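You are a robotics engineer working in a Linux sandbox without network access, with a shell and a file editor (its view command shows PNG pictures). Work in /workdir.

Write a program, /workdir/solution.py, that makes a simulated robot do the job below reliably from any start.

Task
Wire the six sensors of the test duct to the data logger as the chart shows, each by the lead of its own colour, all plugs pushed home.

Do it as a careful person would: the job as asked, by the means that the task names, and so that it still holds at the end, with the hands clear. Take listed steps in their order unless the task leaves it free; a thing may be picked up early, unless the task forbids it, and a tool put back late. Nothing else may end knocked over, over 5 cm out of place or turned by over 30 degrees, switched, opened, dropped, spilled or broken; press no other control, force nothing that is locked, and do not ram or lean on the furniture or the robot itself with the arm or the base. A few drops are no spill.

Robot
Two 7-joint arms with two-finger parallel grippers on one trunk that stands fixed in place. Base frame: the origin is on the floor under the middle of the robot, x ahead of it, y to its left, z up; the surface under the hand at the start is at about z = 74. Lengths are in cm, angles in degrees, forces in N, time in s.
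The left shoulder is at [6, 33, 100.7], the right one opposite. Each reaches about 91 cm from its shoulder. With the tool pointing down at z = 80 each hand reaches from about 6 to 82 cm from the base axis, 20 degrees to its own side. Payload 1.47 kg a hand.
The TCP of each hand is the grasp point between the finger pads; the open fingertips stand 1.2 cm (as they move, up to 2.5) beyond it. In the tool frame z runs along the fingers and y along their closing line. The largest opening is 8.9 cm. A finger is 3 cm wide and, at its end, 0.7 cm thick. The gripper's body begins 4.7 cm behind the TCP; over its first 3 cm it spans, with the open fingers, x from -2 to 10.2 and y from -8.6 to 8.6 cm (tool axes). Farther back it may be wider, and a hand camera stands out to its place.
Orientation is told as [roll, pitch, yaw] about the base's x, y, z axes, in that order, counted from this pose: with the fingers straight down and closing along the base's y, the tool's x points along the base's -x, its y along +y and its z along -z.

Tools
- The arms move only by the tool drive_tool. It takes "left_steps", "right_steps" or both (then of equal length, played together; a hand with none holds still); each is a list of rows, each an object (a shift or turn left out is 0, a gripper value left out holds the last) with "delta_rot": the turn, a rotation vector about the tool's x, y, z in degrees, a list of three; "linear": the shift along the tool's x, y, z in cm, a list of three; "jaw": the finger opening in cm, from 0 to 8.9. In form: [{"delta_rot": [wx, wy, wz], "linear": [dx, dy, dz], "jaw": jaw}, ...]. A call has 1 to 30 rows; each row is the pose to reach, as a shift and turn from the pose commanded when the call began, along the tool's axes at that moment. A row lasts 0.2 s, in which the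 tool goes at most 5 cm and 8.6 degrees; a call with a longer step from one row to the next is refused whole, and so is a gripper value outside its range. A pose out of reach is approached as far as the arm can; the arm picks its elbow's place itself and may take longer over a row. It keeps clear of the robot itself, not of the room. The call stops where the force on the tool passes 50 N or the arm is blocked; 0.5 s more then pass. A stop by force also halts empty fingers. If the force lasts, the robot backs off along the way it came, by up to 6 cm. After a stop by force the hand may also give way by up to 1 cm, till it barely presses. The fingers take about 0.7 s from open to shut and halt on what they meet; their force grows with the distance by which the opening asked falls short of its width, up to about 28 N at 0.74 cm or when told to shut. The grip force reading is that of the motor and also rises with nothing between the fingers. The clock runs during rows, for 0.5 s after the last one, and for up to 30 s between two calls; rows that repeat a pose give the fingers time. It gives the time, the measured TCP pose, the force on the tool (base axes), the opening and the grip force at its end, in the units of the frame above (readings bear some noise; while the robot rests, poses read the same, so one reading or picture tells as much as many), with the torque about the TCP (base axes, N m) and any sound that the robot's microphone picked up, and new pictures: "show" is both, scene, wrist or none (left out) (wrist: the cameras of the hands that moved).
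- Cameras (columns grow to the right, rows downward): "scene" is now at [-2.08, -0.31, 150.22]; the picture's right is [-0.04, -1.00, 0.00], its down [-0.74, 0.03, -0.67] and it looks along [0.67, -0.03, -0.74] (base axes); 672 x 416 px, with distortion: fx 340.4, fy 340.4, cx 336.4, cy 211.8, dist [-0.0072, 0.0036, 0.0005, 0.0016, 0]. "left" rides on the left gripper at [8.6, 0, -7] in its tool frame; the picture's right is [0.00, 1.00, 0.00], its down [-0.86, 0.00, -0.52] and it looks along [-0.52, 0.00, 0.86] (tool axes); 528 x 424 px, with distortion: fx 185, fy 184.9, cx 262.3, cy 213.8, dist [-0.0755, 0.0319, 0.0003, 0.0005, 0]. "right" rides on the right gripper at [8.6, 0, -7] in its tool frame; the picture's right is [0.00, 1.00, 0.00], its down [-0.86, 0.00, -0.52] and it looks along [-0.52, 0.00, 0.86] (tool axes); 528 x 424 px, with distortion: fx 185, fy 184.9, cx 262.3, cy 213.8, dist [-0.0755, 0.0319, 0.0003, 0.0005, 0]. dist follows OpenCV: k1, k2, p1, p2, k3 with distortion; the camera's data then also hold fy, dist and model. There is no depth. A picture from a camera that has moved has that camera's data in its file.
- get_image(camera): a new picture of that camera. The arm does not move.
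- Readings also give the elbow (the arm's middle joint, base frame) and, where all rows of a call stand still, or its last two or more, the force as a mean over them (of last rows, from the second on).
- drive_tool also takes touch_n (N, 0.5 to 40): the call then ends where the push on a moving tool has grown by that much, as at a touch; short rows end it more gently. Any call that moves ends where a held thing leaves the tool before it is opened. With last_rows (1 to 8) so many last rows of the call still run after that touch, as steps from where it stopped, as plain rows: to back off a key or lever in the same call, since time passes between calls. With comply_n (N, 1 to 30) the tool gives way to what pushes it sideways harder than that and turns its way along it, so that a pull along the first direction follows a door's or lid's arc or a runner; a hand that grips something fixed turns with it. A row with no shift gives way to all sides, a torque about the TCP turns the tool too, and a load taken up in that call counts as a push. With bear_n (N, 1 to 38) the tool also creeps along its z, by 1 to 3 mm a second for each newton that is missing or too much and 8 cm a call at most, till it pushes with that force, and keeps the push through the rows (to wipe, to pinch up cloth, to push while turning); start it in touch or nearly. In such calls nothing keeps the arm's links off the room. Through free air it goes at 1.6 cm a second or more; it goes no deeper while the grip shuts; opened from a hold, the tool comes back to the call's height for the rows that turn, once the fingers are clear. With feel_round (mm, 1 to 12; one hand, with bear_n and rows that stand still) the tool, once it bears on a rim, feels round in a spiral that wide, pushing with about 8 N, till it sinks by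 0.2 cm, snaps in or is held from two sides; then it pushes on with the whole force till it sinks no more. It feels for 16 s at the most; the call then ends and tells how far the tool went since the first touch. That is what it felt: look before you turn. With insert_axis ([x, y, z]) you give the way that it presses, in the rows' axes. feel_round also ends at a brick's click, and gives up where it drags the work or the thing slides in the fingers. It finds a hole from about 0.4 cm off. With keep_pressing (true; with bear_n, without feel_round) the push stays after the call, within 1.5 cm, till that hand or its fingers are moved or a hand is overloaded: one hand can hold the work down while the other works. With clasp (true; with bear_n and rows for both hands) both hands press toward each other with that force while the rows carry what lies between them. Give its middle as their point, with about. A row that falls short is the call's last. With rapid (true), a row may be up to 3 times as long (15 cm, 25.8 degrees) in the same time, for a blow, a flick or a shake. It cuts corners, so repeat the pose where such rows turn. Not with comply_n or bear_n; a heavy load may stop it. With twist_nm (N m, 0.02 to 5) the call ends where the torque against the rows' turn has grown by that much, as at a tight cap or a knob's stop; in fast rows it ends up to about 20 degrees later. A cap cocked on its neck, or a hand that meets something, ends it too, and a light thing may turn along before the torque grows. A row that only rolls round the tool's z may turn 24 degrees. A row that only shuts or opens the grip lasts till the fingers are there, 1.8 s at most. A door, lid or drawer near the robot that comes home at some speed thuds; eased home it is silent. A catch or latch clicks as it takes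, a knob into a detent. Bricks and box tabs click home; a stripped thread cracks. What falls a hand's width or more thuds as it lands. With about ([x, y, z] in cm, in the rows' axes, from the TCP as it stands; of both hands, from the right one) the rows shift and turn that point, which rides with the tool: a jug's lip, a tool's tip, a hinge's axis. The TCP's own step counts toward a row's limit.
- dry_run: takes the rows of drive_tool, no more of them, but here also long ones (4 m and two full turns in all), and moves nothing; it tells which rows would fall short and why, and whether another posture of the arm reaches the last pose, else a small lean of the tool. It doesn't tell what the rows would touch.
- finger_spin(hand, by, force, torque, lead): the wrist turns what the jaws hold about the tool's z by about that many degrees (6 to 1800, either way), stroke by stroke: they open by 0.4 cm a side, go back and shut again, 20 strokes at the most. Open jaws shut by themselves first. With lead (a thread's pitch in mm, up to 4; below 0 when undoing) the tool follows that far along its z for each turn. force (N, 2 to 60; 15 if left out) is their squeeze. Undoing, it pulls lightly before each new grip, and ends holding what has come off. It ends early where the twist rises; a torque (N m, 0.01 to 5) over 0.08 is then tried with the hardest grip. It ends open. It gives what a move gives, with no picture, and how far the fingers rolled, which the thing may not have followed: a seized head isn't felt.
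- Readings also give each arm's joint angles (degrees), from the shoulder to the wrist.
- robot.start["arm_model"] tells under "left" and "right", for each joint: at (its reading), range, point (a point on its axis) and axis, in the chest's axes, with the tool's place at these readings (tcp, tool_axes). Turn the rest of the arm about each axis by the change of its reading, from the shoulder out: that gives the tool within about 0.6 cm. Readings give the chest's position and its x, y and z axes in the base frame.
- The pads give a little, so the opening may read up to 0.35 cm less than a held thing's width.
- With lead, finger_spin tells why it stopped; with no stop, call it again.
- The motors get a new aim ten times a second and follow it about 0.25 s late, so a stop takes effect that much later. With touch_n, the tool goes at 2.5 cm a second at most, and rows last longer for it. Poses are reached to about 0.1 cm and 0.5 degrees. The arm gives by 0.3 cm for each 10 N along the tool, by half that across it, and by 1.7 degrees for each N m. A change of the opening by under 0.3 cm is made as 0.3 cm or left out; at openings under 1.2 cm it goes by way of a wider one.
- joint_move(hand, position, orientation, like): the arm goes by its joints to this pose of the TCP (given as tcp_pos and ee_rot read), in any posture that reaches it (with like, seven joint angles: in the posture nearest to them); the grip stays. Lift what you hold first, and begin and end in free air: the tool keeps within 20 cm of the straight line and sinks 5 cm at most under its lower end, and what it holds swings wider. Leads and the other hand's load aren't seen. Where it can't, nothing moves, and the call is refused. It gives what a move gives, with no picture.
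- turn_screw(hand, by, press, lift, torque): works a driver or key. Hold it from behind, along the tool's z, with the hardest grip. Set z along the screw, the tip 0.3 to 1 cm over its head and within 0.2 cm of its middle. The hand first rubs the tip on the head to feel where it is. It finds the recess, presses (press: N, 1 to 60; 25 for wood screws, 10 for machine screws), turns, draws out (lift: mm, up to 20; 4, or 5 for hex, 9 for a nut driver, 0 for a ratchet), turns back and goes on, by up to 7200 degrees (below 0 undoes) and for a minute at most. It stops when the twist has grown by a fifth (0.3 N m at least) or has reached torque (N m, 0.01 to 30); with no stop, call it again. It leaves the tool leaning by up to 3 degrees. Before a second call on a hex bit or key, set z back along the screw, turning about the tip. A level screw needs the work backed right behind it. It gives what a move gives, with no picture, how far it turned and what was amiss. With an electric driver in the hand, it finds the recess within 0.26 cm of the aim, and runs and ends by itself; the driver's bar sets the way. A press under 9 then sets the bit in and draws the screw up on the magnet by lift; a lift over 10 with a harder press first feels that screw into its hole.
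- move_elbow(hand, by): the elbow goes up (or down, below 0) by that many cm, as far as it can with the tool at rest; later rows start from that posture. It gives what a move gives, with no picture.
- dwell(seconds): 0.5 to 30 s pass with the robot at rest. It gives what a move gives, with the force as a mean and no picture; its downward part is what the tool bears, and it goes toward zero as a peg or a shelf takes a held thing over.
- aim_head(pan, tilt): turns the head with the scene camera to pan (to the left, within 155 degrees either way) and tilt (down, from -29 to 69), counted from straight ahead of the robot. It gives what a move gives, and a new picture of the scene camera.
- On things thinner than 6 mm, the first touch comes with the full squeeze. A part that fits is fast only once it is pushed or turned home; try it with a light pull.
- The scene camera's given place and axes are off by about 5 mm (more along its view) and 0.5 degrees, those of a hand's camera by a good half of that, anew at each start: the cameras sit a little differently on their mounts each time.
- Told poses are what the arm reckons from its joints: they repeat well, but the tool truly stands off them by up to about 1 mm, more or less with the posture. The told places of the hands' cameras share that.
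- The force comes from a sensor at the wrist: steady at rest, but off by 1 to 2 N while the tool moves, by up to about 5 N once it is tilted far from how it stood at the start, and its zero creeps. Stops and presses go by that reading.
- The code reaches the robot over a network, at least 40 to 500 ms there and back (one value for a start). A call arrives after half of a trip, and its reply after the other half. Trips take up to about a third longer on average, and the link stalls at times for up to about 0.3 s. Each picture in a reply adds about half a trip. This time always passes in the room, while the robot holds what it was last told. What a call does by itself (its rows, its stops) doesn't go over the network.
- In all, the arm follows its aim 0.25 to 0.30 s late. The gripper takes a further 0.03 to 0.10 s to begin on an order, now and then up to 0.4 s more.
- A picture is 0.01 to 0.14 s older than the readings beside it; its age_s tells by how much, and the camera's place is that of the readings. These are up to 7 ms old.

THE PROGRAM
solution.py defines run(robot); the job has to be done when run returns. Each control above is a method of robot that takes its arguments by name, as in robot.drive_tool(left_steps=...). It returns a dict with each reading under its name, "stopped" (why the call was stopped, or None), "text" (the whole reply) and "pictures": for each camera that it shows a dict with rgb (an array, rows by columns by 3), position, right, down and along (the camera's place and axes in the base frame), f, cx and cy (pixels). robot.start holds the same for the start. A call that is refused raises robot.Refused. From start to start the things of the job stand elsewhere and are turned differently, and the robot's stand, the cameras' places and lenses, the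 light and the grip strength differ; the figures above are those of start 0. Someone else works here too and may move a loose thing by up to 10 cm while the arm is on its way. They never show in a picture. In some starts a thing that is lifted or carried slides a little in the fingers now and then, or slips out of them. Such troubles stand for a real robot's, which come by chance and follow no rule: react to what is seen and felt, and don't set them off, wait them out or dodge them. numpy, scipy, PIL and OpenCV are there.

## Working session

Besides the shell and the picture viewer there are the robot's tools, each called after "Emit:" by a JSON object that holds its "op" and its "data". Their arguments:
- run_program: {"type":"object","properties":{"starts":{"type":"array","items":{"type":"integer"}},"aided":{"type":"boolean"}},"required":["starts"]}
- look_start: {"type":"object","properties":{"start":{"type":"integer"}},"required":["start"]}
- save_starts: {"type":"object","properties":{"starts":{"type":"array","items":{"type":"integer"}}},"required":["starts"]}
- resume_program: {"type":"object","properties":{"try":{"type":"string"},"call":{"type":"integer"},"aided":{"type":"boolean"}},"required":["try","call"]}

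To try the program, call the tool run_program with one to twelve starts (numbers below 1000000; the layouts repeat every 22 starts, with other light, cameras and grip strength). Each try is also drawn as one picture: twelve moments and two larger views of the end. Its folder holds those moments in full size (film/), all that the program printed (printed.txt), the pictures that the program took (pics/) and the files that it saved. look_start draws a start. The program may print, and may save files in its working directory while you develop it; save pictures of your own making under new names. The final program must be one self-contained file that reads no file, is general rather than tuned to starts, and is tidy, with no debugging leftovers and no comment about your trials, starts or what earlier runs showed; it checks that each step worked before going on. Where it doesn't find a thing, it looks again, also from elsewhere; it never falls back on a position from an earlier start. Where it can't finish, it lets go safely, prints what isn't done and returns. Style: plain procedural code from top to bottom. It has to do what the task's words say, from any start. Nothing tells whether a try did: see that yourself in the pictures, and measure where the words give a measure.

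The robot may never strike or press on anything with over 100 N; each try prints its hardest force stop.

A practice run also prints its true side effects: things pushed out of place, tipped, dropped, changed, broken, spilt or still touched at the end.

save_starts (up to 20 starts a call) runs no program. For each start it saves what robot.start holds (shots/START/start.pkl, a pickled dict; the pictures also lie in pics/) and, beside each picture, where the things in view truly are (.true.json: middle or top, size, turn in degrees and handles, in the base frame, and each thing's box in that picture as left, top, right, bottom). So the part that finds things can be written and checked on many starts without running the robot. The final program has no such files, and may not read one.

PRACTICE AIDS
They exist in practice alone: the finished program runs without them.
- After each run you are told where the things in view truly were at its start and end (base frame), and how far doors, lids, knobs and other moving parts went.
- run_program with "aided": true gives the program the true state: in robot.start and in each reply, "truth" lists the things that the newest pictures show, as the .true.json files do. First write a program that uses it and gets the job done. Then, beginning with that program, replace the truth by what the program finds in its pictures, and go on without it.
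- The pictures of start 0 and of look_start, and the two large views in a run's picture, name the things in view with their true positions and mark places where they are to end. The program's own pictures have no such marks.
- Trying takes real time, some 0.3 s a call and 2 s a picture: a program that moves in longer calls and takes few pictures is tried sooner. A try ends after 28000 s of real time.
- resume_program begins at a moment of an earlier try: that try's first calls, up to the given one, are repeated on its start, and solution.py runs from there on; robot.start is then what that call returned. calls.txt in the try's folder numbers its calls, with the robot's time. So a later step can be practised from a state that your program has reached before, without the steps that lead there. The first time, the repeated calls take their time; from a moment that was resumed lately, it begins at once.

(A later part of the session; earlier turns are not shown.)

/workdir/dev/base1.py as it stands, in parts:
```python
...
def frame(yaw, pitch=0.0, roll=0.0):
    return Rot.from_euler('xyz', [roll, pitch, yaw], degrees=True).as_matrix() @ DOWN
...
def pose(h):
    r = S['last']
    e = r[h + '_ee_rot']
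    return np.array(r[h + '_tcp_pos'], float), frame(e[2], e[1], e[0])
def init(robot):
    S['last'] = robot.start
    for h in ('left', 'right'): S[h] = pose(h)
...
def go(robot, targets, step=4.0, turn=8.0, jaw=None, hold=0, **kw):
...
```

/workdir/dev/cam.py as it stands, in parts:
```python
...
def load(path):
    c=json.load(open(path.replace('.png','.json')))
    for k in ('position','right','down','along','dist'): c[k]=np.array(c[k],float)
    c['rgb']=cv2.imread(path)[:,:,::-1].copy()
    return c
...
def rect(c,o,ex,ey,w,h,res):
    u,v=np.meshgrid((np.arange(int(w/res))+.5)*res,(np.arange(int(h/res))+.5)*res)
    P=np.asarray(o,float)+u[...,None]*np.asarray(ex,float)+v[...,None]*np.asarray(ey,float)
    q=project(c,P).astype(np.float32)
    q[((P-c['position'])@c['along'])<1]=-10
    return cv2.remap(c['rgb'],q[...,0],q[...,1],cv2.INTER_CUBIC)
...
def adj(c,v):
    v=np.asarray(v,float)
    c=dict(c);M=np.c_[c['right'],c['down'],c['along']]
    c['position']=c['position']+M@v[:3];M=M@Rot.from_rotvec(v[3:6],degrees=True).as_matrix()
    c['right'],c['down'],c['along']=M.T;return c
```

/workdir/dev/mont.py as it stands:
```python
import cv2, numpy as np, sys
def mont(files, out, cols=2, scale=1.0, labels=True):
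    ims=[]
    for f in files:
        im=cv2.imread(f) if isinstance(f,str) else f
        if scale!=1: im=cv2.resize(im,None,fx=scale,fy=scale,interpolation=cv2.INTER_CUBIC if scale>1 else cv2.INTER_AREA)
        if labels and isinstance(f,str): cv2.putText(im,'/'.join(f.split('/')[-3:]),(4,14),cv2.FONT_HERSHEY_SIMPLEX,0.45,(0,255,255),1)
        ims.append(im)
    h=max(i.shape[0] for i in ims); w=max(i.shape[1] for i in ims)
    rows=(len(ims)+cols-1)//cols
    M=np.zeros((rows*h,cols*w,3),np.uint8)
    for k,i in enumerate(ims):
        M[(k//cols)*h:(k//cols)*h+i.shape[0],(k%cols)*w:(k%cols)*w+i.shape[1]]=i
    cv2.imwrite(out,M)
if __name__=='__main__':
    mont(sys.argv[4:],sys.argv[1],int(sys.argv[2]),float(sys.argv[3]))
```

```bash
cd /workdir; cat $(ls -d runs/* | tail -1)/printed.txt
```

```text
l to [51.34 26.14 91.59] err [ 0.04  0.01 -0.02] [0.0, -5.2, 87.2] F [0.0, 0.2, 0.4] T [-0.05, -0.01, -0.02] w 2.6 0.1 None 3.1
r to [ 49.07 -44.44  91.59] err [ 0.01 -0.07 -0.01] [0.0, -5.1, -93.9] F [0.1, 0.1, 0.1] T [-0.02, 0.01, -0.01] w 2.6 0.1 None 3.1
l to [51.34 26.14 78.59] err [ 0.01  0.04 -0.02] [0.0, -5.2, 87.1] F [0.0, 0.0, 0.2] T [-0.01, 0.02, -0.01] w 2.6 0.1 None 4.7
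r to [ 49.07 -44.44  78.59] err [-0.05 -0.01 -0.06] [0.0, -5.2, -93.8] F [0.2, 0.0, 0.2] T [0.0, 0.03, 0.0] w 2.6 0.0 None 4.7
l to [51.34 26.14 76.69] err [ 0.01 -0.01  0.01] [0.0, -5.2, 87.1] F [0.0, 0.1, 0.0] T [-0.03, 0.0, -0.01] w 2.6 0.1 None 6.1
r to [ 49.07 -44.44  76.69] err [0.08 0.02 0.29] [-0.1, -5.0, -93.8] F [-2.1, 0.7, 8.6] T [0.13, 0.19, 0.01] w 2.65 1.6 None 6.1
l to [51.34 26.14 76.69] err [-0.01  0.01  0.03] [-0.1, -5.2, 87.1] F [-0.2, 0.2, 0.1] T [-0.04, 0.0, -0.01] w 1.48 27.5 None 7.8
r to [ 49.07 -44.44  76.69] err [ 0.08 -0.03  0.3 ] [-0.3, -4.9, -93.8] F [-2.8, 0.3, 8.2] T [0.11, 0.21, 0.02] w 1.48 27.7 None 7.8
l to [51.34 26.14 86.59] err [ 0.05 -0.02 -0.05] [0.0, -5.2, 87.1] F [-0.3, -0.4, -0.5] T [-0.04, -0.05, -0.02] w 1.48 27.8 None 9.4
r to [ 49.07 -44.44  86.59] err [ 0.02  0.03 -0.03] [-0.1, -5.0, -93.8] F [-0.1, 0.6, -0.4] T [0.0, -0.02, 0.0] w 1.48 28.2 None 9.4
l to [59.55 -0.18 85.84] err [0.01 0.01 0.06] [0.0, -5.1, 0.2] F [-0.1, 0.2, 0.1] T [-0.02, -0.01, -0.01] w 1.53 27.8 None 13.0
r to [ 59.62 -33.06  85.84] err [ 0.02  0.05 -0.03] [0.1, -4.9, 0.1] F [0.5, 0.4, -0.1] T [-0.05, 0.05, 0.01] w 1.48 28.0 None 13.0
l to [66.55 -0.18 80.84] err [ 0.04 -0.01  0.1 ] [-0.1, -5.2, 0.3] F [0.0, -0.2, 0.2] T [0.04, 0.0, -0.01] w 1.48 27.5 None 15.5
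r to [ 66.62 -33.06  80.84] err [ 0.03  0.01 -0.03] [0.1, -5.0, 0.0] F [-0.2, 0.1, 0.0] T [-0.01, -0.04, 0.0] w 1.48 28.2 None 15.5
l to [67.35 -0.18 80.84] err [-0.03  0.01  0.03] [0.0, -5.1, 0.3] F [-0.3, 0.2, 0.0] T [-0.02, -0.05, 0.0] w 1.48 27.9 None 16.9
r to [ 67.42 -33.06  80.84] err [-0.02  0.07 -0.04] [0.1, -5.0, 0.0] F [-0.1, 0.2, -0.2] T [-0.04, -0.01, 0.0] w 1.48 28.2 None 16.9
l to [67.45 -0.18 80.84] err [0.04 0.05 0.12] [0.1, -5.2, 0.4] F [-0.8, 1.7, 1.8] T [0.0, -0.07, 0.04] w 1.48 27.8 None 18.1
r to [ 67.52 -33.06  80.84] err [-0.04  0.07 -0.06] [0.1, -4.9, 0.0] F [-2.5, -0.1, -0.1] T [-0.03, 0.0, -0.01] w 1.48 28.1 None 18.1
l to [67.55 -0.18 80.84] err [-0.02  0.04  0.12] [0.1, -5.1, 0.5] F [-2.9, 2.9, 2.9] T [0.05, -0.1, 0.08] w 1.48 28.4 None 19.2
r to [ 67.62 -33.06  80.84] err [-0.14  0.07 -0.05] [0.1, -4.7, 0.0] F [-6.3, 0.0, 1.5] T [-0.04, 0.07, -0.01] w 1.48 27.9 None 19.2
l to [67.65 -0.18 80.84] err [-0.13  0.03  0.12] [0.2, -5.1, 0.5] F [-3.1, 3.4, 3.0] T [0.01, -0.08, 0.08] w 1.48 28.4 None 20.4
r to [ 67.72 -33.06  80.84] err [-0.23  0.07 -0.05] [0.1, -4.6, 0.1] F [-9.1, 0.1, 2.3] T [-0.06, 0.1, -0.01] w 1.48 28.5 None 20.4
l to [67.75 -0.18 80.84] err [-0.16  0.01  0.12] [0.2, -5.1, 0.5] F [-4.0, 3.3, 3.7] T [0.06, -0.07, 0.09] w 1.48 28.4 None 21.6
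r to [ 67.82 -33.06  80.84] err [-0.33  0.07 -0.06] [0.1, -4.4, 0.1] F [-11.4, 0.1, 2.7] T [-0.05, 0.12, -0.01] w 1.48 27.8 None 21.6
l to [67.85 -0.18 80.84] err [-0.24  0.01  0.12] [0.2, -5.0, 0.5] F [-4.8, 3.6, 4.0] T [0.06, -0.03, 0.1] w 1.48 27.8 None 22.8
r to [ 67.92 -33.06  80.84] err [-0.43  0.07 -0.06] [0.1, -4.4, 0.1] F [-11.3, 0.0, 2.9] T [-0.03, 0.13, 0.0] w 1.48 28.0 None 22.8
l to [67.95 -0.18 80.84] err [-0.26  0.01  0.11] [0.2, -5.0, 0.5] F [-5.9, 4.2, 4.2] T [0.04, -0.04, 0.11] w 1.48 28.8 None 24.0
r to [ 68.02 -33.06  80.84] err [-0.52  0.07 -0.05] [0.1, -4.2, 0.1] F [-16.3, -0.1, 4.9] T [-0.02, 0.17, 0.0] w 1.48 28.2 None 24.0
l to [68.05 -0.18 80.84] err [-0.28  0.01  0.11] [0.3, -4.9, 0.5] F [-8.8, 5.1, 5.2] T [0.06, 0.0, 0.14] w 1.48 27.8 None 25.2
r to [ 68.12 -33.06  80.84] err [-0.62  0.07 -0.06] [0.1, -4.2, 0.1] F [-15.8, -0.1, 4.6] T [-0.02, 0.18, -0.01] w 1.48 27.7 None 25.2
l to [68.15 -0.18 80.84] err [-0.37  0.02  0.11] [0.2, -4.8, 0.4] F [-9.5, 4.3, 5.4] T [0.08, 0.0, 0.12] w 1.48 27.5 None 26.4
r to [ 68.22 -33.06  80.84] err [-0.71  0.07 -0.05] [0.1, -4.1, 0.1] F [-18.0, 0.1, 5.6] T [-0.05, 0.2, -0.01] w 1.48 27.6 None 26.4
l to [68.25 -0.18 80.84] err [-0.43  0.01  0.12] [0.2, -4.7, 0.4] F [-10.8, 4.8, 5.6] T [0.09, 0.06, 0.14] w 1.48 27.5 None 27.6
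r to [ 68.32 -33.06  80.84] err [-0.8   0.07 -0.06] [0.1, -3.9, 0.1] F [-20.2, 0.0, 6.3] T [-0.03, 0.22, -0.01] w 1.48 27.9 None 27.6
l to [68.35 -0.18 80.84] err [-0.53  0.04  0.13] [0.3, -4.7, 0.4] F [-11.6, 5.0, 5.7] T [0.1, 0.05, 0.14] w 1.48 28.1 None 28.8
r to [ 68.42 -33.06  80.84] err [-0.87  0.07 -0.11] [0.1, -3.7, 0.1] F [-22.2, -0.1, 6.0] T [-0.02, 0.26, 0.0] w 1.48 28.0 None 28.8
l to [68.45 -0.18 80.84] err [-0.58  0.04  0.13] [0.3, -4.6, 0.5] F [-13.0, 5.4, 6.1] T [0.14, 0.1, 0.16] w 1.48 28.3 None 29.9
r to [ 68.52 -33.06  80.84] err [-0.96  0.07 -0.11] [0.1, -3.6, 0.1] F [-24.5, -0.1, 6.8] T [-0.01, 0.32, 0.0] w 1.48 27.6 None 29.9
l to [68.55 -0.18 80.84] err [-0.63  0.    0.14] [0.4, -4.5, 0.5] F [-15.2, 6.1, 6.7] T [0.15, 0.09, 0.18] w 1.48 28.0 None 31.1
r to [ 68.62 -33.06  80.84] err [-1.03  0.07 -0.15] [0.1, -3.5, 0.1] F [-26.3, 0.1, 6.6] T [-0.04, 0.3, 0.0] w 1.48 27.7 None 31.1
l to [68.65 -0.18 80.84] err [-0.71  0.    0.14] [0.4, -4.4, 0.5] F [-16.3, 6.4, 7.2] T [0.15, 0.05, 0.18] w 1.48 28.3 None 32.3
r to [ 68.72 -33.06  80.84] err [-1.08  0.06 -0.24] [0.1, -3.4, 0.1] F [-27.6, 0.0, 6.9] T [-0.03, 0.31, 0.0] w 1.48 27.2 None 32.3
l to [68.75 -0.18 80.84] err [-0.75  0.    0.13] [0.4, -4.3, 0.5] F [-19.4, 7.4, 8.1] T [0.21, 0.1, 0.22] w 1.48 28.0 None 33.5
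r to [ 68.82 -33.06  80.84] err [-1.17  0.06 -0.24] [0.1, -3.3, 0.1] F [-28.3, 0.1, 7.0] T [-0.03, 0.31, -0.01] w 1.48 28.1 None 33.5
l to [68.85 -0.18 80.84] err [-0.61  0.    0.13] [0.4, -4.5, 0.5] F [-15.5, 6.8, 7.0] T [0.13, 0.12, 0.18] w 1.48 27.8 None 34.7
r to [ 68.92 -33.06  80.84] err [-1.23  0.05 -0.33] [0.1, -3.2, 0.1] F [-29.2, -0.1, 6.8] T [-0.01, 0.31, -0.01] w 1.48 28.1 None 34.7
    ['heard: snap']
l to [68.95 -0.18 80.84] err [-0.71  0.    0.13] [0.4, -4.4, 0.5] F [-16.7, 7.2, 7.1] T [0.11, 0.09, 0.18] w 1.48 28.2 None 35.9
r to [ 69.02 -33.06  80.84] err [-1.28  0.05 -0.37] [0.0, -3.0, 0.0] F [-30.5, -1.0, 6.7] T [-0.02, 0.36, -0.03] w 1.48 27.9 None 35.9
l to [69.05 -0.18 80.84] err [-0.67  0.03  0.11] [0.4, -4.4, 0.4] F [-15.6, 7.0, 7.1] T [0.11, 0.13, 0.16] w 1.48 28.1 None 37.1
r to [ 69.12 -33.06  80.84] err [-1.37  0.04 -0.37] [0.1, -2.9, 0.1] F [-31.1, 0.0, 6.2] T [-0.03, 0.36, -0.01] w 1.48 27.9 None 37.1
l to [69.15 -0.18 80.84] err [-0.76  0.03  0.11] [0.5, -4.3, 0.4] F [-19.1, 7.9, 8.2] T [0.16, 0.12, 0.15] w 1.48 28.2 None 38.3
r to [ 69.22 -33.06  80.84] err [-1.38  0.06 -0.52] [0.1, -2.9, 0.1] F [-31.8, -0.1, 5.3] T [-0.02, 0.38, -0.01] w 1.48 27.4 None 38.3
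l to [69.25 -0.18 80.84] err [-0.85  0.02  0.11] [0.5, -4.2, 0.3] F [-21.9, 9.2, 9.1] T [0.15, 0.12, 0.15] w 1.48 28.2 None 39.5
r to [ 69.32 -33.06  80.84] err [-1.47  0.07 -0.54] [0.0, -2.8, 0.0] F [-32.2, -0.9, 4.8] T [-0.02, 0.41, -0.03] w 1.48 27.9 None 39.5
l to [68.45 -0.18 80.84] err [-0.08  0.05  0.08] [0.1, -5.1, 0.3] F [-2.4, 2.4, 2.5] T [0.04, -0.04, 0.05] w 1.48 27.8 None 40.8
r to [ 68.52 -33.06  80.84] err [-0.66  0.05 -0.58] [0.1, -3.7, 0.1] F [-13.6, 0.2, -1.6] T [-0.03, 0.27, 0.0] w 1.48 27.9 None 40.8
l to [68.45 -0.18 80.84] err [-0.08  0.05  0.08] [0.1, -5.1, 0.3] F [-0.3, -0.2, 0.1] T [0.03, -0.03, 0.0] w 2.37 0.1 None 42.6
r to [ 68.52 -33.06  80.84] err [-0.61  0.06 -0.61] [0.1, -3.7, 0.1] F [0.1, 0.4, 0.1] T [-0.06, 0.02, 0.0] w 2.37 0.0 None 42.6
l to [67.45 -0.18 86.84] err [-0.01 -0.07  0.04] [0.0, -5.1, 0.3] F [-0.5, 0.1, 0.1] T [0.0, -0.08, 0.0] w 2.37 0.1 None 44.7
r to [ 67.52 -33.06  86.84] err [ 0.03  0.1  -0.03] [0.1, -4.9, 0.0] F [-0.2, 0.0, 0.0] T [0.0, -0.04, -0.01] w 2.37 0.1 None 44.7
l to [ 56.55  -0.18 100.84] err [-0.06  0.03  0.02] [0.0, -5.2, 0.3] F [-0.3, -0.3, 0.8] T [0.04, -0.03, 0.0] w 2.37 0.1 None 46.6
r to [ 56.62 -33.06 100.84] err [ 0.01  0.02 -0.06] [0.0, -4.9, 0.1] F [-0.1, 0.3, 0.2] T [-0.04, -0.02, -0.01] w 2.37 0.1 None 46.6
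```

```bash
cd /workdir; ls runs/004_start0/pics/*.png | xargs -n1 basename | tr '\n' ' '; python3 - <<'E'
import cv2,sys,glob
sys.path.insert(0,'dev')
from mont import mont
d='runs/004_start0/pics/'
def c(f,x=262,y=260,w=150,h=200,s=2): 
    im=cv2.imread(f)[max(0,y-h//2):y+h//2,max(0,x-w//2):x+w//2]; return cv2.resize(im,None,fx=s,fy=s,interpolation=cv2.INTER_CUBIC)
L=sorted(glob.glob(d+'*left.png'));R=sorted(glob.glob(d+'*right.png'))
sel=[2,4,6,7,8,9]
mont([c(L[i]) for i in sel]+[c(R[i]) for i in sel],'/tmp/a.png',6)
im=cv2.imread(sorted(glob.glob(d+'*scene.png'))[-1])
cv2.imwrite('/tmp/b.png',cv2.resize(im[130:310,150:550],None,fx=3,fy=3,interpolation=cv2.INTER_CUBIC))
E
```

```text
000_left.png 000_right.png 000_scene.png 002_left.png 002_right.png 003_left.png 003_right.png 005_left.png 005_right.png 006_left.png 006_right.png 006_scene.png 007_left.png 007_right.png 007_scene.png 008_left.png 008_right.png 008_scene.png 033_left.png 034_right.png 036_left.png 036_right.png 037_left.png 037_right.png 037_scene.png 038_left.png 038_right.png 038_scene.png 
```

View /tmp/a.png

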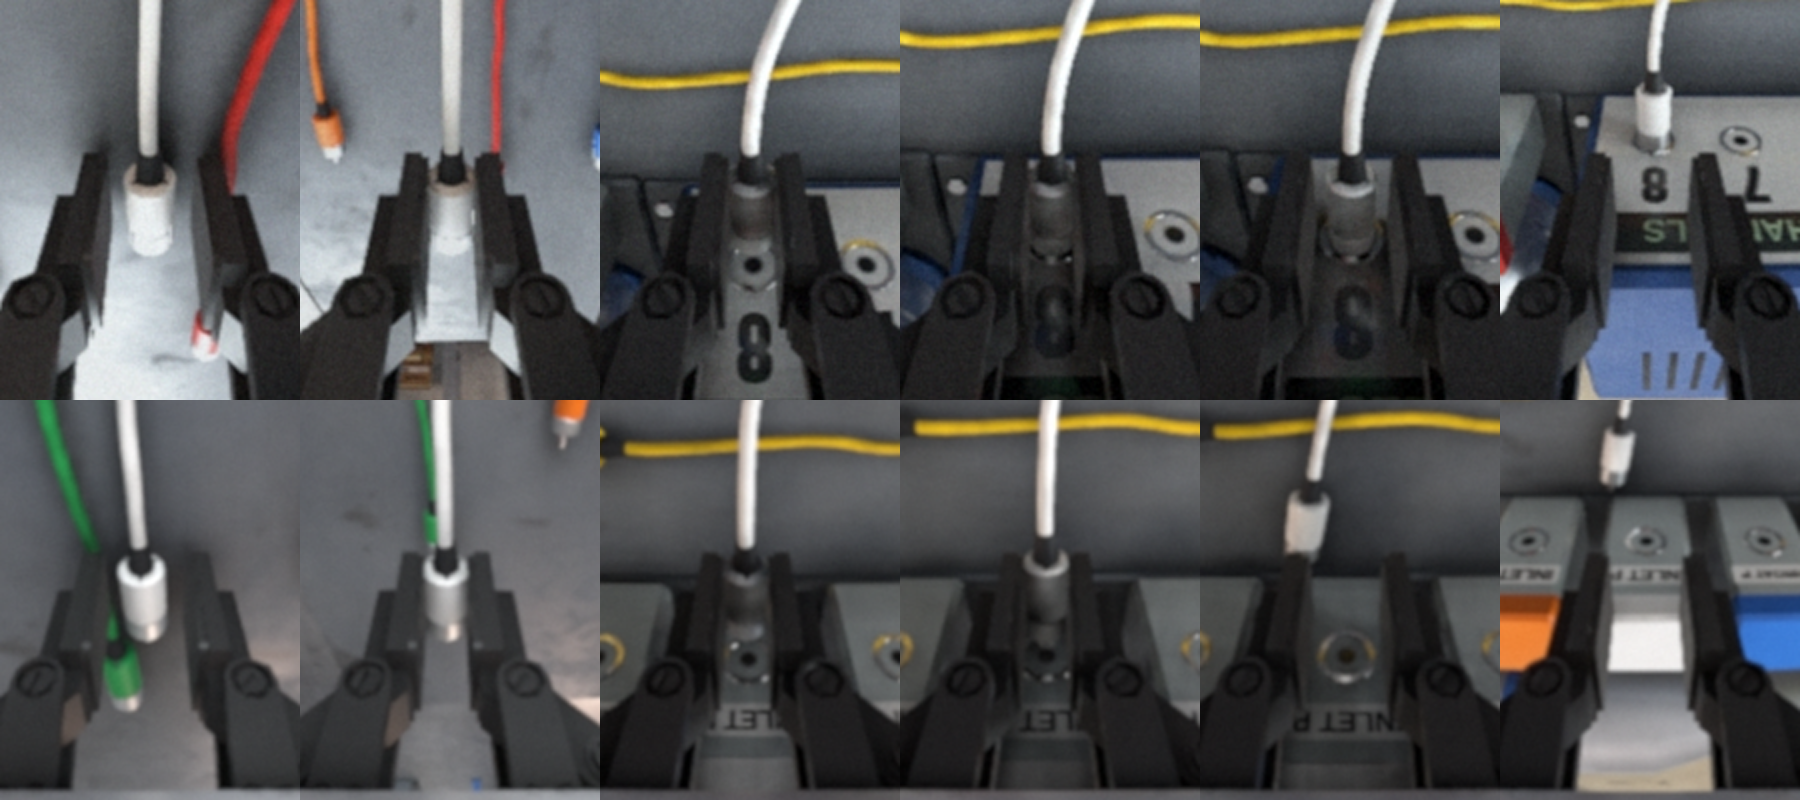

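View /workdir/runs/004_start0/film.png

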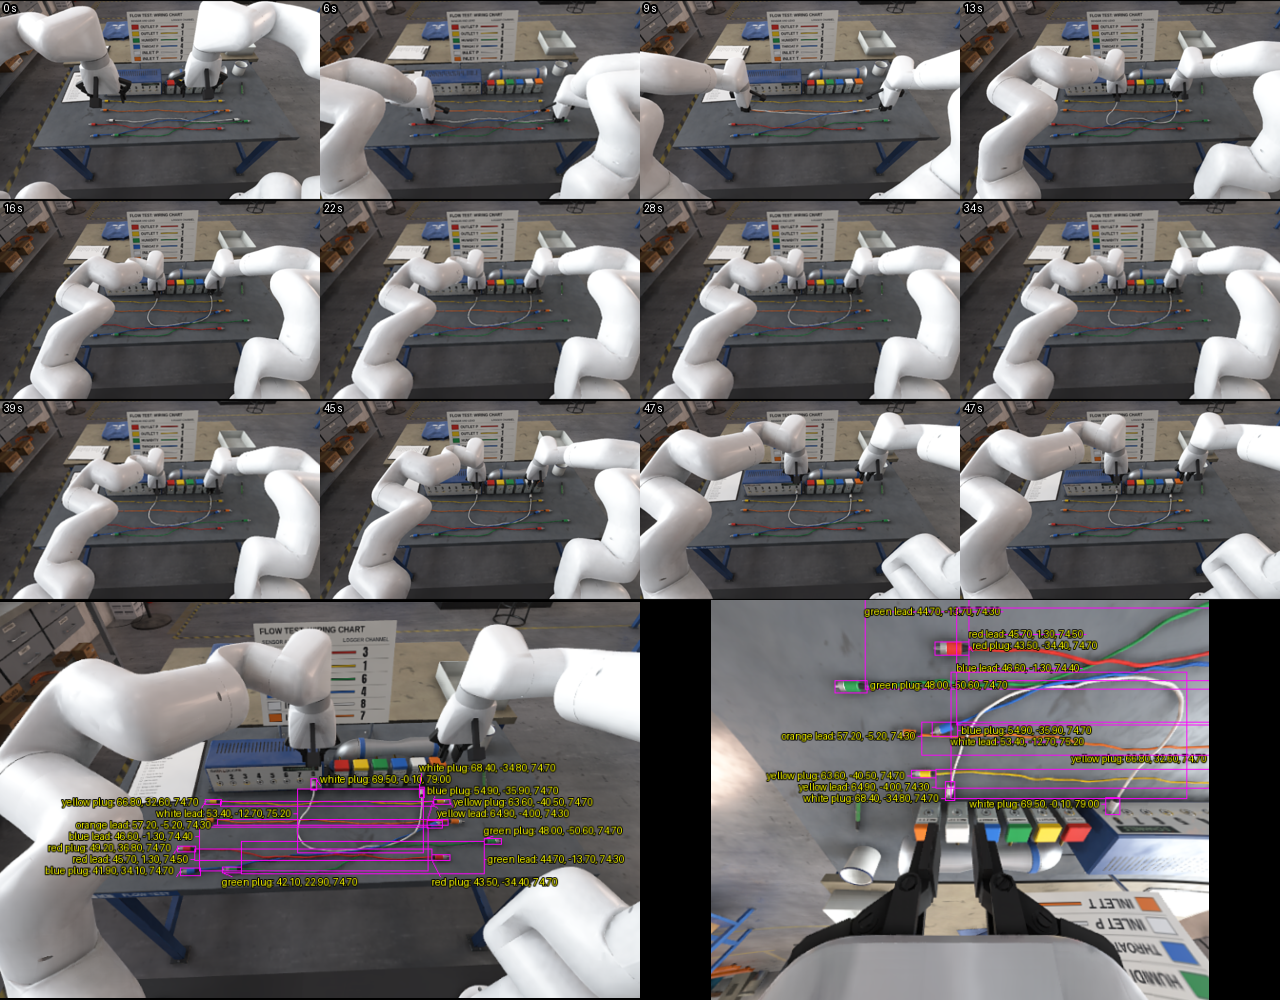

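```bash
cd /workdir; cat dev/base1.py > solution.py; cat >> solution.py <<'E'
def run(robot):
    init(robot)
    h = 'left'
    p, a = np.array([51.4, 27.2, 74.72]), 87.0
    SO = np.array([70.6, -0.1, 79.0])
    def at(z):
        d = np.array([np.cos(np.radians(a)), np.sin(np.radians(a)), 0])
        R = frame(a, -5)
        return p - 0.9 * d - 1.9 * R[:, 2] + [0, 0, z], R
    go(robot, {h: at(15), 'right': ([35, -45, 105], frame(-30))}, jaw=2.4)
    go(robot, {h: at(1)})
    go(robot, {h: at(-1)}, step=0.1, touch_n=3)
    print('touch', pose(h)[0])
    go(robot, {h: at(0)}, step=0.5)
    go(robot, {h: at(0)}, jaw=0, hold=3)
    go(robot, {h: at(6)}, step=2)
    def ins(gap, dy=0, dz=0):
        R = frame(0.2, -5)
        return SO - [2.9 + gap, -dy, -dz] - 1.9 * R[:, 2], R
    go(robot, {h: (ins(8)[0] + [0, 0, 3], ins(8)[1])}, step=2)
    go(robot, {h: ins(1)}, step=1)
    for dy, dz in [(0, 0), (0.15, 0), (0.3, 0), (-0.15, 0), (-0.3, 0), (0, 0.15), (0, 0.3), (0, -0.15), (0, -0.3), (0.6, 0)]:
        print('OFFSET', dy, dz)
        go(robot, {h: ins(0.5, dy, dz)}, hold=1)
        go(robot, {h: ins(-0.6, dy, dz)}, step=0.1, hold=2)
        print('   depth', np.round(pose(h)[0] - ins(0)[0], 2))
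        go(robot, {h: ins(0.5, dy, dz)}, step=0.3)
    ax = list(map(float, ins(0)[1].T @ [1, 0, 0]))
    for dy, dz in [(0, 0), (0.3, 0.2), (-0.2, -0.45)]:
        print('FEEL', dy, dz)
        go(robot, {h: ins(0.2, dy, dz)}, hold=1)
        go(robot, {h: ins(0.2, dy, dz)}, hold=3, bear_n=30, feel_round=6, insert_axis=ax)
        print('   depth', np.round(pose(h)[0] - ins(0)[0], 2))
        go(robot, {h: pose(h)}, hold=2)
        print('   depth', np.round(pose(h)[0] - ins(0)[0], 2))
        p0 = pose(h)[0]
        for k in range(1, 7):
            go(robot, {h: (p0 - [0.3 * k, 0, 0], ins(0)[1])}, step=0.1, hold=2)
        go(robot, {h: ins(1)}, hold=1, show='wrist')
E
```

```text
(no output)
```

Emit:
{"op": "run_program", "data": {"starts": [0], "aided": true}}

```text
start 0: the program ran to its end; ended at 157 s after 68 calls; force stops 0; side effects: lg white lead a is still touched; picture: runs/005_start0/film.png
truly, at the start (base frame, cm): red lead middle [46.0, 1.2, 74.4]; red plug middle [49.2, 36.8, 74.7], turned -4.0 degrees; red plug middle [43.5, -34.4, 74.7], turned 180.0 degrees; yellow lead middle [64.9, -3.9, 74.3]; yellow plug middle [66.5, 32.6, 74.7], turned 178.0 degrees; yellow plug middle [63.3, -40.5, 74.7], turned -3.0 degrees; green lead middle [44.6, -13.7, 74.3]; green plug middle [41.7, 22.9, 74.7], turned 0.0 degrees; green plug middle [47.7, -50.5, 74.7], turned -178.0 degrees; blue lead middle [47.9, -0.8, 74.4]; blue plug middle [41.9, 34.1, 74.7], turned -174.0 degrees; blue plug middle [54.9, -35.4, 74.7], turned 18.0 degrees; white lead middle [50.2, -9.2, 74.3]; white plug middle [51.4, 27.2, 74.7], turned -3.0 degrees; white plug middle [49.0, -45.5, 74.7], turned -4.0 degrees; orange lead middle [57.2,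 -5.2, 74.3]
truly, at the end (base frame, cm): red lead middle [45.9, 1.3, 74.4]; red plug middle [49.2, 36.8, 74.7], turned -4.0 degrees; red plug middle [43.5, -34.4, 74.7], turned 180.0 degrees; yellow lead middle [64.9, -3.9, 74.3]; yellow plug middle [63.3, -40.5, 74.7], turned -3.0 degrees; green lead middle [44.6, -13.7, 74.3]; green plug middle [41.7, 22.9, 74.7], turned 0.0 degrees; green plug middle [47.7, -50.5, 74.7], turned -178.0 degrees; blue lead middle [47.6, -0.8, 74.4]; blue plug middle [41.9, 34.3, 74.7], turned -174.0 degrees; blue plug middle [54.9, -35.4, 74.7], turned 18.0 degrees; white lead middle [51.9, -13.2, 75.4]; white plug middle [67.9, -0.3, 79.1], turned -119.0 degrees; white plug middle [48.6, -46.4, 74.7], turned -174.0 degrees; orange lead middle [57.2, -5.2, 74.3]; orange plug middle [55.5, -42.6, 74.7], turned -6.0 degrees
6, 0.1] T [-0.03, -0.1, 0.0] w 1.4 28.0 None 115.9
   depth [0.67 0.08 0.92]
l to [ 6.790e+01 -2.000e-02  8.181e+01] err [-0.07 -0.12 -0.33] [0.2, -4.6, 0.2] F [-1.9, -2.3, -4.2] T [-0.09, 0.06, -0.07] w 1.4 28.2 None 117.5
l to [ 6.760e+01 -2.000e-02  8.181e+01] err [-0.03 -0.06 -0.29] [0.0, -4.8, 0.0] F [1.0, -2.9, -4.0] T [-0.09, 0.03, -0.09] w 1.4 27.8 None 119.1
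l to [ 6.730e+01 -2.000e-02  8.181e+01] err [ 0.04  0.01 -0.03] [0.1, -4.9, 0.2] F [0.0, 0.1, -0.2] T [0.0, -0.01, -0.01] w 1.4 27.7 None 120.9
l to [ 6.700e+01 -2.000e-02  8.181e+01] err [ 0.01  0.05 -0.03] [0.1, -4.9, 0.2] F [-0.2, 0.0, -0.3] T [0.01, -0.04, -0.01] w 1.4 28.2 None 122.5
l to [ 6.670e+01 -2.000e-02  8.181e+01] err [ 0.03  0.03 -0.02] [0.1, -4.9, 0.2] F [-0.5, 0.1, 0.0] T [-0.01, -0.07, -0.01] w 1.4 27.8 None 124.1
l to [ 6.640e+01 -2.000e-02  8.181e+01] err [ 0.09  0.08 -0.05] [0.1, -4.9, 0.2] F [-0.5, 0.2, 0.2] T [-0.02, -0.07, -0.01] w 1.4 27.4 None 125.7
l to [66.53 -0.1  80.89] err [ 0.06  0.04 -0.1 ] [0.1, -4.9, 0.2] F [-0.2, 0.1, 0.0] T [0.0, -0.04, 0.0] w 1.4 28.2 None 126.7
FEEL -0.2 -0.45
l to [67.33 -0.3  80.44] err [-0.    0.02 -0.03] [0.1, -4.9, 0.2] F [-0.1, 0.1, 0.2] T [0.0, -0.02, 0.0] w 1.4 28.1 None 127.7
l to [67.33 -0.3  80.44] err [ 0.26 -0.2   0.56] [0.4, -4.2, 0.2] F [-8.1, 2.7, -0.1] T [0.03, 0.13, 0.07] w 1.4 28.0 None 145.1
    ['the left tool went since the first touch: [0.01, -0.17, 0.74]']
   depth [ 0.06 -0.4   0.11]
l to [67.59 -0.5  81.  ] err [0. 0. 0.] [0.4, -4.2, 0.2] F [-8.0, 2.8, -0.1] T [0.02, 0.15, 0.07] w 1.4 27.8 None 146.3
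   depth [ 0.06 -0.4   0.11]
l to [67.29 -0.5  81.  ] err [ 0.21 -0.17  0.14] [-0.2, -5.8, 0.2] F [-3.2, 0.4, -0.9] T [0.0, 0.03, 0.0] w 1.4 28.1 None 147.8
l to [66.99 -0.5  81.  ] err [ 0.36 -0.16  0.33] [-0.3, -6.0, 0.2] F [0.1, 0.1, -0.2] T [0.0, 0.01, 0.0] w 1.4 27.7 None 149.4
l to [66.69 -0.5  81.  ] err [ 0.39 -0.12  0.27] [-0.3, -6.0, 0.2] F [-0.1, 0.0, -0.1] T [0.01, -0.01, 0.0] w 1.4 27.7 None 151.2
l to [66.39 -0.5  81.  ] err [ 0.39 -0.11  0.24] [-0.3, -6.0, 0.2] F [-0.3, 0.1, 0.0] T [-0.01, -0.05, 0.0] w 1.4 27.6 None 152.8
l to [66.09 -0.5  81.  ] err [ 0.33 -0.18  0.26] [-0.2, -6.0, 0.2] F [0.0, 0.1, -0.2] T [0.0, 0.0, 0.0] w 1.4 28.1 None 154.4
l to [65.79 -0.5  81.  ] err [ 0.37 -0.11  0.22] [-0.2, -6.0, 0.2] F [0.2, -0.1, -0.1] T [0.04, 0.03, 0.0] w 1.4 27.7 None 156.1
l to [66.53 -0.1  80.89] err [ 0.35 -0.15  0.26] [-0.2, -6.0, 0.2] F [-0.4, 0.2, -0.2] T [-0.02, -0.07, 0.0] w 1.4 28.1 None 157.1
```

```bash
cd /workdir; cat $(ls -d runs/* | tail -1)/printed.txt | cut -c1-400 | head -64 | grep -v "^l to \[67\.[01]"
```

```text
l to [51.34 26.14 91.61] err [-0.01  0.01 -0.04] [-0.2, -4.8, 86.9] F [0.0, -0.1, 0.0] T [0.0, 0.0, 0.0] w 2.37 0.1 None 2.9
r to [ 35 -45 105] err [-0.02 -0.09 -0.05] [0.1, 0.1, -29.9] F [-0.2, 0.0, -0.3] T [0.0, -0.03, 0.0] w 2.39 0.1 None 2.9
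l to [51.34 26.14 77.61] err [ 0.11  0.   -0.02] [0.1, -4.9, 86.8] F [-0.2, 0.0, -0.5] T [-0.02, -0.03, -0.02] w 2.37 0.1 None 4.3
l to [51.34 26.14 75.61] err [ 0.08 -0.05  1.02] [0.0, -4.8, 86.8] F [-0.3, 0.0, 1.8] T [-0.02, -0.05, -0.01] w 2.37 0.1 stopped in row 11 (left hand): the force on the tool changed by as much as was asked; the commanded pose now lies on the row's line, as far along as the tool got 7.2
    ["stopped in row 11 (left hand): the force on the tool changed by as much as was asked; the commanded pose now lies on the row's line, as far along as the tool got"]
touch [51.42 26.09 76.63]
l to [51.34 26.14 76.61] err [-0.07  0.05  0.03] [0.0, -5.3, 87.3] F [-0.3, -0.2, 0.8] T [0.01, 0.02, -0.01] w 2.37 0.0 None 8.0
l to [51.34 26.14 76.61] err [-0.06  0.06  0.03] [0.0, -5.3, 87.3] F [0.2, 0.0, 0.1] T [0.01, 0.03, -0.01] w 1.48 27.3 None 9.5
l to [51.34 26.14 82.61] err [-0.04 -0.02  0.04] [0.0, -5.3, 87.3] F [0.0, 0.1, -0.3] T [-0.04, 0.01, -0.01] w 1.48 28.1 None 10.9
l to [59.53 -0.1  83.89] err [-0.01 -0.05 -0.  ] [0.2, -5.1, 0.2] F [0.1, -0.1, 0.1] T [0.03, 0.01, 0.0] w 1.48 28.2 None 14.3
l to [66.53 -0.1  80.89] err [ 0.07  0.04 -0.04] [0.1, -5.0, 0.3] F [-0.2, 0.1, 0.0] T [-0.02, -0.03, -0.01] w 1.48 27.8 None 16.4
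OFFSET 0 0
l to [68.13 -0.1  80.89] err [-0.3  -0.04  0.03] [0.2, -4.8, 0.3] F [-9.1, 1.8, 4.9] T [0.0, 0.07, 0.04] w 1.48 27.7 None 20.8
   depth [ 0.3  -0.04  0.03]
OFFSET 0.15 0
l to [6.703e+01 5.000e-02 8.089e+01] err [ 0.03  0.03 -0.05] [0.2, -5.0, 0.3] F [-0.1, -0.1, 0.1] T [0.02, -0.02, 0.0] w 1.48 27.6 None 23.2
l to [6.813e+01 5.000e-02 8.089e+01] err [-0.33 -0.16  0.01] [0.1, -4.8, 0.2] F [-8.2, 0.7, 4.3] T [-0.01, 0.04, 0.0] w 1.48 27.7 None 26.6
   depth [ 0.27 -0.01  0.01]
l to [6.703e+01 5.000e-02 8.089e+01] err [ 0.01  0.1  -0.08] [0.2, -5.0, 0.3] F [-0.2, 0.0, -0.3] T [0.0, -0.04, -0.01] w 1.48 28.0 None 28.0
OFFSET 0.3 0
l to [68.13  0.2  80.89] err [-0.37 -0.29  0.02] [0.0, -4.7, 0.0] F [-8.4, -1.3, 3.1] T [-0.04, 0.04, -0.05] w 1.48 27.7 None 32.4
   depth [0.23 0.01 0.02]
OFFSET -0.15 0
l to [68.13 -0.25 80.89] err [-0.3   0.12  0.02] [0.3, -4.8, 0.4] F [-9.7, 4.0, 5.2] T [0.06, 0.01, 0.1] w 1.48 27.4 None 38.1
   depth [ 0.3  -0.03  0.02]
OFFSET -0.3 0
l to [68.13 -0.4  80.89] err [-0.59  0.   -0.07] [0.4, -4.3, 0.3] F [-15.0, 4.1, 5.9] T [0.08, 0.13, 0.1] w 1.48 27.5 None 43.9
   depth [ 0.01 -0.3  -0.07]
OFFSET 0 0.15
l to [68.13 -0.1  81.04] err [-0.33 -0.03 -0.11] [0.2, -4.6, 0.3] F [-8.0, 0.2, 1.1] T [0.05, 0.05, 0.01] w 1.48 28.2 None 49.6
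   depth [ 0.27 -0.03  0.04]
OFFSET 0 0.3
l to [68.13 -0.1  81.19] err [-0.32 -0.03 -0.17] [0.2, -4.6, 0.3] F [-8.3, 1.2, 1.6] T [-0.02, 0.05, 0.01] w 1.48 28.0 None 55.4
   depth [ 0.28 -0.03  0.13]
OFFSET 0 -0.15
l to [68.13 -0.1  80.74] err [-0.54 -0.04  0.08] [0.4, -4.4, 0.3] F [-15.7, 4.1, 6.7] T [0.13, 0.08, 0.1] w 1.48 27.7 None 61.2
   depth [ 0.06 -0.04 -0.07]
OFFSET 0 -0.3
l to [68.13 -0.1  80.59] err [-0.62 -0.1  -0.18] [0.3, -4.3, 0.2] F [-13.7, 2.6, 3.5] T [0.02, 0.1, 0.06] w 1.48 27.7 None 66.9
   depth [-0.02 -0.1  -0.48]
OFFSET 0.6 0
l to [68.13  0.5  80.89] err [-0.61  0.01 -0.11] [0.3, -4.2, 0.3] F [-14.0, 2.9, 3.4] T [0.07, 0.16, 0.08] w 1.48 28.6 None 72.7
   depth [-0.01  0.61 -0.11]
FEEL 0 0
l to [67.33 -0.1  80.89] err [ 0.01  0.09 -0.04] [0.2, -5.0, 0.3] F [-0.3, 0.3, -0.3] T [-0.04, -0.05, -0.01] w 1.48 28.0 None 75.1
l to [67.33 -0.1  80.89] err [0.71 0.11 0.12] [-3.5, -3.7, 0.5] F [-7.2, 0.2, -6.7] T [-0.04, 0.32, -0.02] w 1.48 28.0 None 92.5
```

```bash
cd /workdir; cat runs/005_start0/printed.txt | cut -c1-300 | sed -n 64,84p; python3 - <<'E'
import cv2,sys,glob
sys.path.insert(0,'dev')
from mont import mont
d='runs/005_start0/pics/'
def c(f,x=262,y=260,w=150,h=150,s=3): 
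    im=cv2.imread(f)[max(0,y-h//2):y+h//2,max(0,x-w//2):x+w//2]; im=(255*(im/255.)**0.6).astype('uint8'); return cv2.resize(im,None,fx=s,fy=s,interpolation=cv2.INTER_CUBIC)
L=sorted(glob.glob(d+'*left.png'))
mont([c(f) for f in L[1:]],'/tmp/a.png',3)
E
```

```text
l to [67.33 -0.1  80.89] err [0.71 0.11 0.12] [-3.5, -3.7, 0.5] F [-7.2, 0.2, -6.7] T [-0.04, 0.32, -0.02] w 1.48 28.0 None 92.5
    ['the left tool went since the first touch: [0.26, 0.14, 0.06]']
   depth [0.51 0.11 0.12]
l to [6.804e+01 1.000e-02 8.101e+01] err [0. 0. 0.] [-3.5, -3.7, 0.5] F [-7.5, 0.2, -7.4] T [-0.03, 0.28, -0.02] w 1.48 27.9 None 93.7
   depth [0.51 0.11 0.12]
l to [6.774e+01 1.000e-02 8.101e+01] err [ 0.24 -0.09 -0.06] [-0.7, -5.2, 0.0] F [1.1, -4.1, -10.6] T [-0.12, 0.19, -0.13] w 1.48 28.0 None 95.2
l to [6.744e+01 1.000e-02 8.101e+01] err [ 0.53 -0.1  -0.06] [-0.3, -5.5, 0.0] F [9.6, -7.1, -14.3] T [-0.14, 0.17, -0.22] w 1.48 27.3 None 96.8
l to [6.714e+01 1.000e-02 8.101e+01] err [ 0.4  -0.09  0.41] [-0.3, -5.7, 0.2] F [-0.5, -2.9, -5.8] T [-0.12, 0.14, -0.11] w 1.4 27.7 None 98.6
l to [6.684e+01 1.000e-02 8.101e+01] err [0.55 0.1  0.83] [-0.2, -6.3, 0.5] F [-0.2, -0.1, -0.4] T [0.03, -0.05, 0.0] w 1.4 27.8 None 100.2
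l to [6.654e+01 1.000e-02 8.101e+01] err [0.5  0.08 0.8 ] [-0.2, -6.3, 0.5] F [0.0, 0.2, 0.0] T [-0.02, 0.01, 0.0] w 1.4 27.4 None 101.8
l to [6.624e+01 1.000e-02 8.101e+01] err [0.52 0.11 0.75] [-0.2, -6.3, 0.5] F [-0.2, 0.0, -0.2] T [0.01, -0.03, -0.01] w 1.4 27.5 None 103.4
l to [66.53 -0.1  80.89] err [0.56 0.1  0.77] [-0.2, -6.3, 0.5] F [-0.3, -0.1, -0.1] T [0.02, -0.06, 0.0] w 1.4 28.0 None 104.4
FEEL 0.3 0.2
l to [67.33  0.2  81.09] err [ 0.18 -0.02  0.74] [-0.1, -5.7, 0.4] F [-8.7, 1.0, 1.5] T [0.04, 0.1, 0.03] w 1.4 27.6 None 105.4
l to [67.33  0.2  81.09] err [ 0.87 -0.22  0.72] [-2.3, 3.4, -1.0] F [-2.1, 0.7, 0.3] T [-0.02, -0.04, 0.01] w 1.4 27.7 stopped in row 4 (left hand): it sank and bears again, or is held from two sides; the commanded pose is now the measured one 114.8
    ['the left tool went since the first touch: [0.7, -0.14, -0.02]', 'stopped in row 4 (left hand): it sank and bears again, or is held from two sides; the commanded pose is now the measured one']
   depth [0.67 0.08 0.92]
l to [ 6.820e+01 -2.000e-02  8.181e+01] err [0. 0. 0.] [-2.2, 3.4, -1.0] F [-1.4, 0.6, 0.1] T [-0.03, -0.1, 0.0] w 1.4 28.0 None 115.9
   depth [0.67 0.08 0.92]
l to [ 6.790e+01 -2.000e-02  8.181e+01] err [-0.07 -0.12 -0.33] [0.2, -4.6, 0.2] F [-1.9, -2.3, -4.2] T [-0.09, 0.06, -0.07] w 1.4 28.2 None 117.5
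l to [ 6.760e+01 -2.000e-02  8.181e+01] err [-0.03 -0.06 -0.29] [0.0, -4.8, 0.0] F [1.0, -2.9, -4.0] T [-0.09, 0.03, -0.09] w 1.4 27.8 None 119.1
```

View /tmp/a.png

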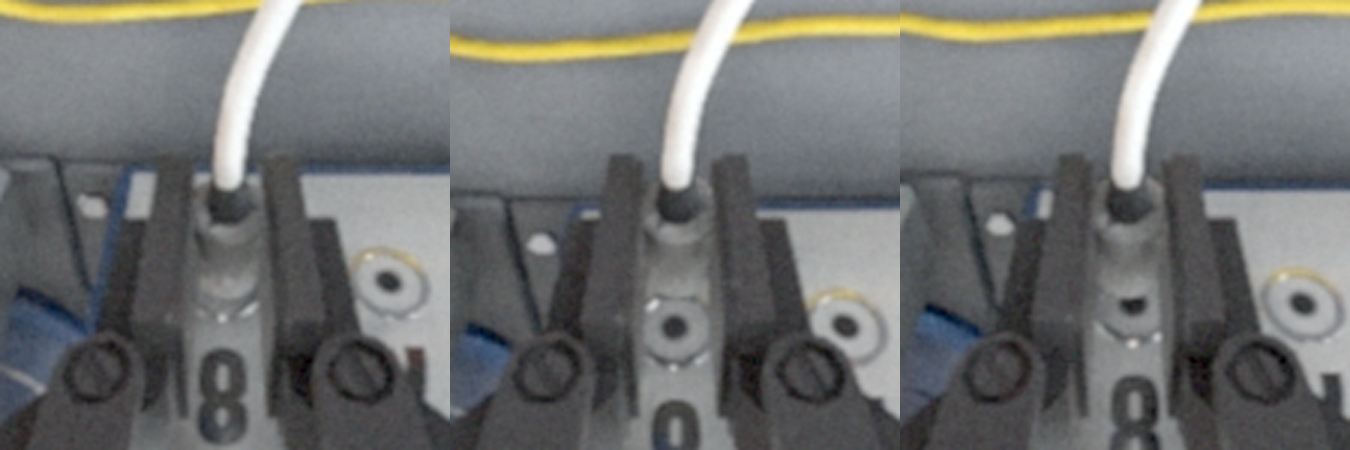

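```bash
cd /workdir; python3 - <<'E'
import sys; sys.path.insert(0,'dev')
from cam import *
d='runs/003_start0/pics/'
L=[-0.13,0.08,0.82,-0.1,0.14,-0.03];R=[0.05,0.09,0.03,-0.07,0.31,0.03];S=[-0.04,0.24,-0.75,-0.51,-0.27,0.14]
# rig frame: origin at socket 8, u to the right, 
o=np.array([70.58,-0.18,0]);ex=np.array([0.0035,-1,0])
def grid(im,res,x0,y0,sx=5,sy=5,flip=1):
    im=im.copy()
    for k in range(-100,100):
        x=int((k*sx-x0)/res); y=int((y0-k*sy)/res)
        if 0<=x<im.shape[1]: cv2.line(im,(x,0),(x,10),(255,0,255),1);cv2.putText(im,str(k*sx),(x+2,22),0,0.4,(255,0,255),1)
        if 0<=y<im.shape[0]: cv2.line(im,(0,y),(im.shape[1],y),(255,0,255),1) if flip else cv2.line(im,(0,y),(14,y),(255,0,255),1);cv2.putText(im,str(k*sy),(2,y-2),0,0.4,(255,0,255),1)
    return im
res=.06
ims=[grid(rect(adj(load(d+f),v),o-38*ex+[0,0,88],ex,[0,0,-1],90,15,res),res,-38,88,5,2,0) for f,v in [('010_left.png',L),('010_right.png',R)]]
ims.append(grid(rect(adj(load(d+'001_scene.png'),S),o-38*ex+[26,0,84.2],ex,[-1,0,0],90,32,res),res,-38,26,5,5,0))
cv2.imwrite('/tmp/a.png',np.vstack(ims)[:,:,::-1])
# chart corners
A=adj(load(d+'001_scene.png'),S);B=adj(load(d+'010_left.png'),L);C=adj(load(d+'010_right.png'),R)
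cv2.imwrite('/tmp/b.png',np.hstack([cv2.resize(A['rgb'][0:160,250:450],None,fx=3,fy=3),cv2.resize(B['rgb'][190:350,70:270],None,fx=3,fy=3),cv2.resize(C['rgb'][190:350,250:450],None,fx=3,fy=3)])[:,:,::-1])
E
```

```text
(no output)
```

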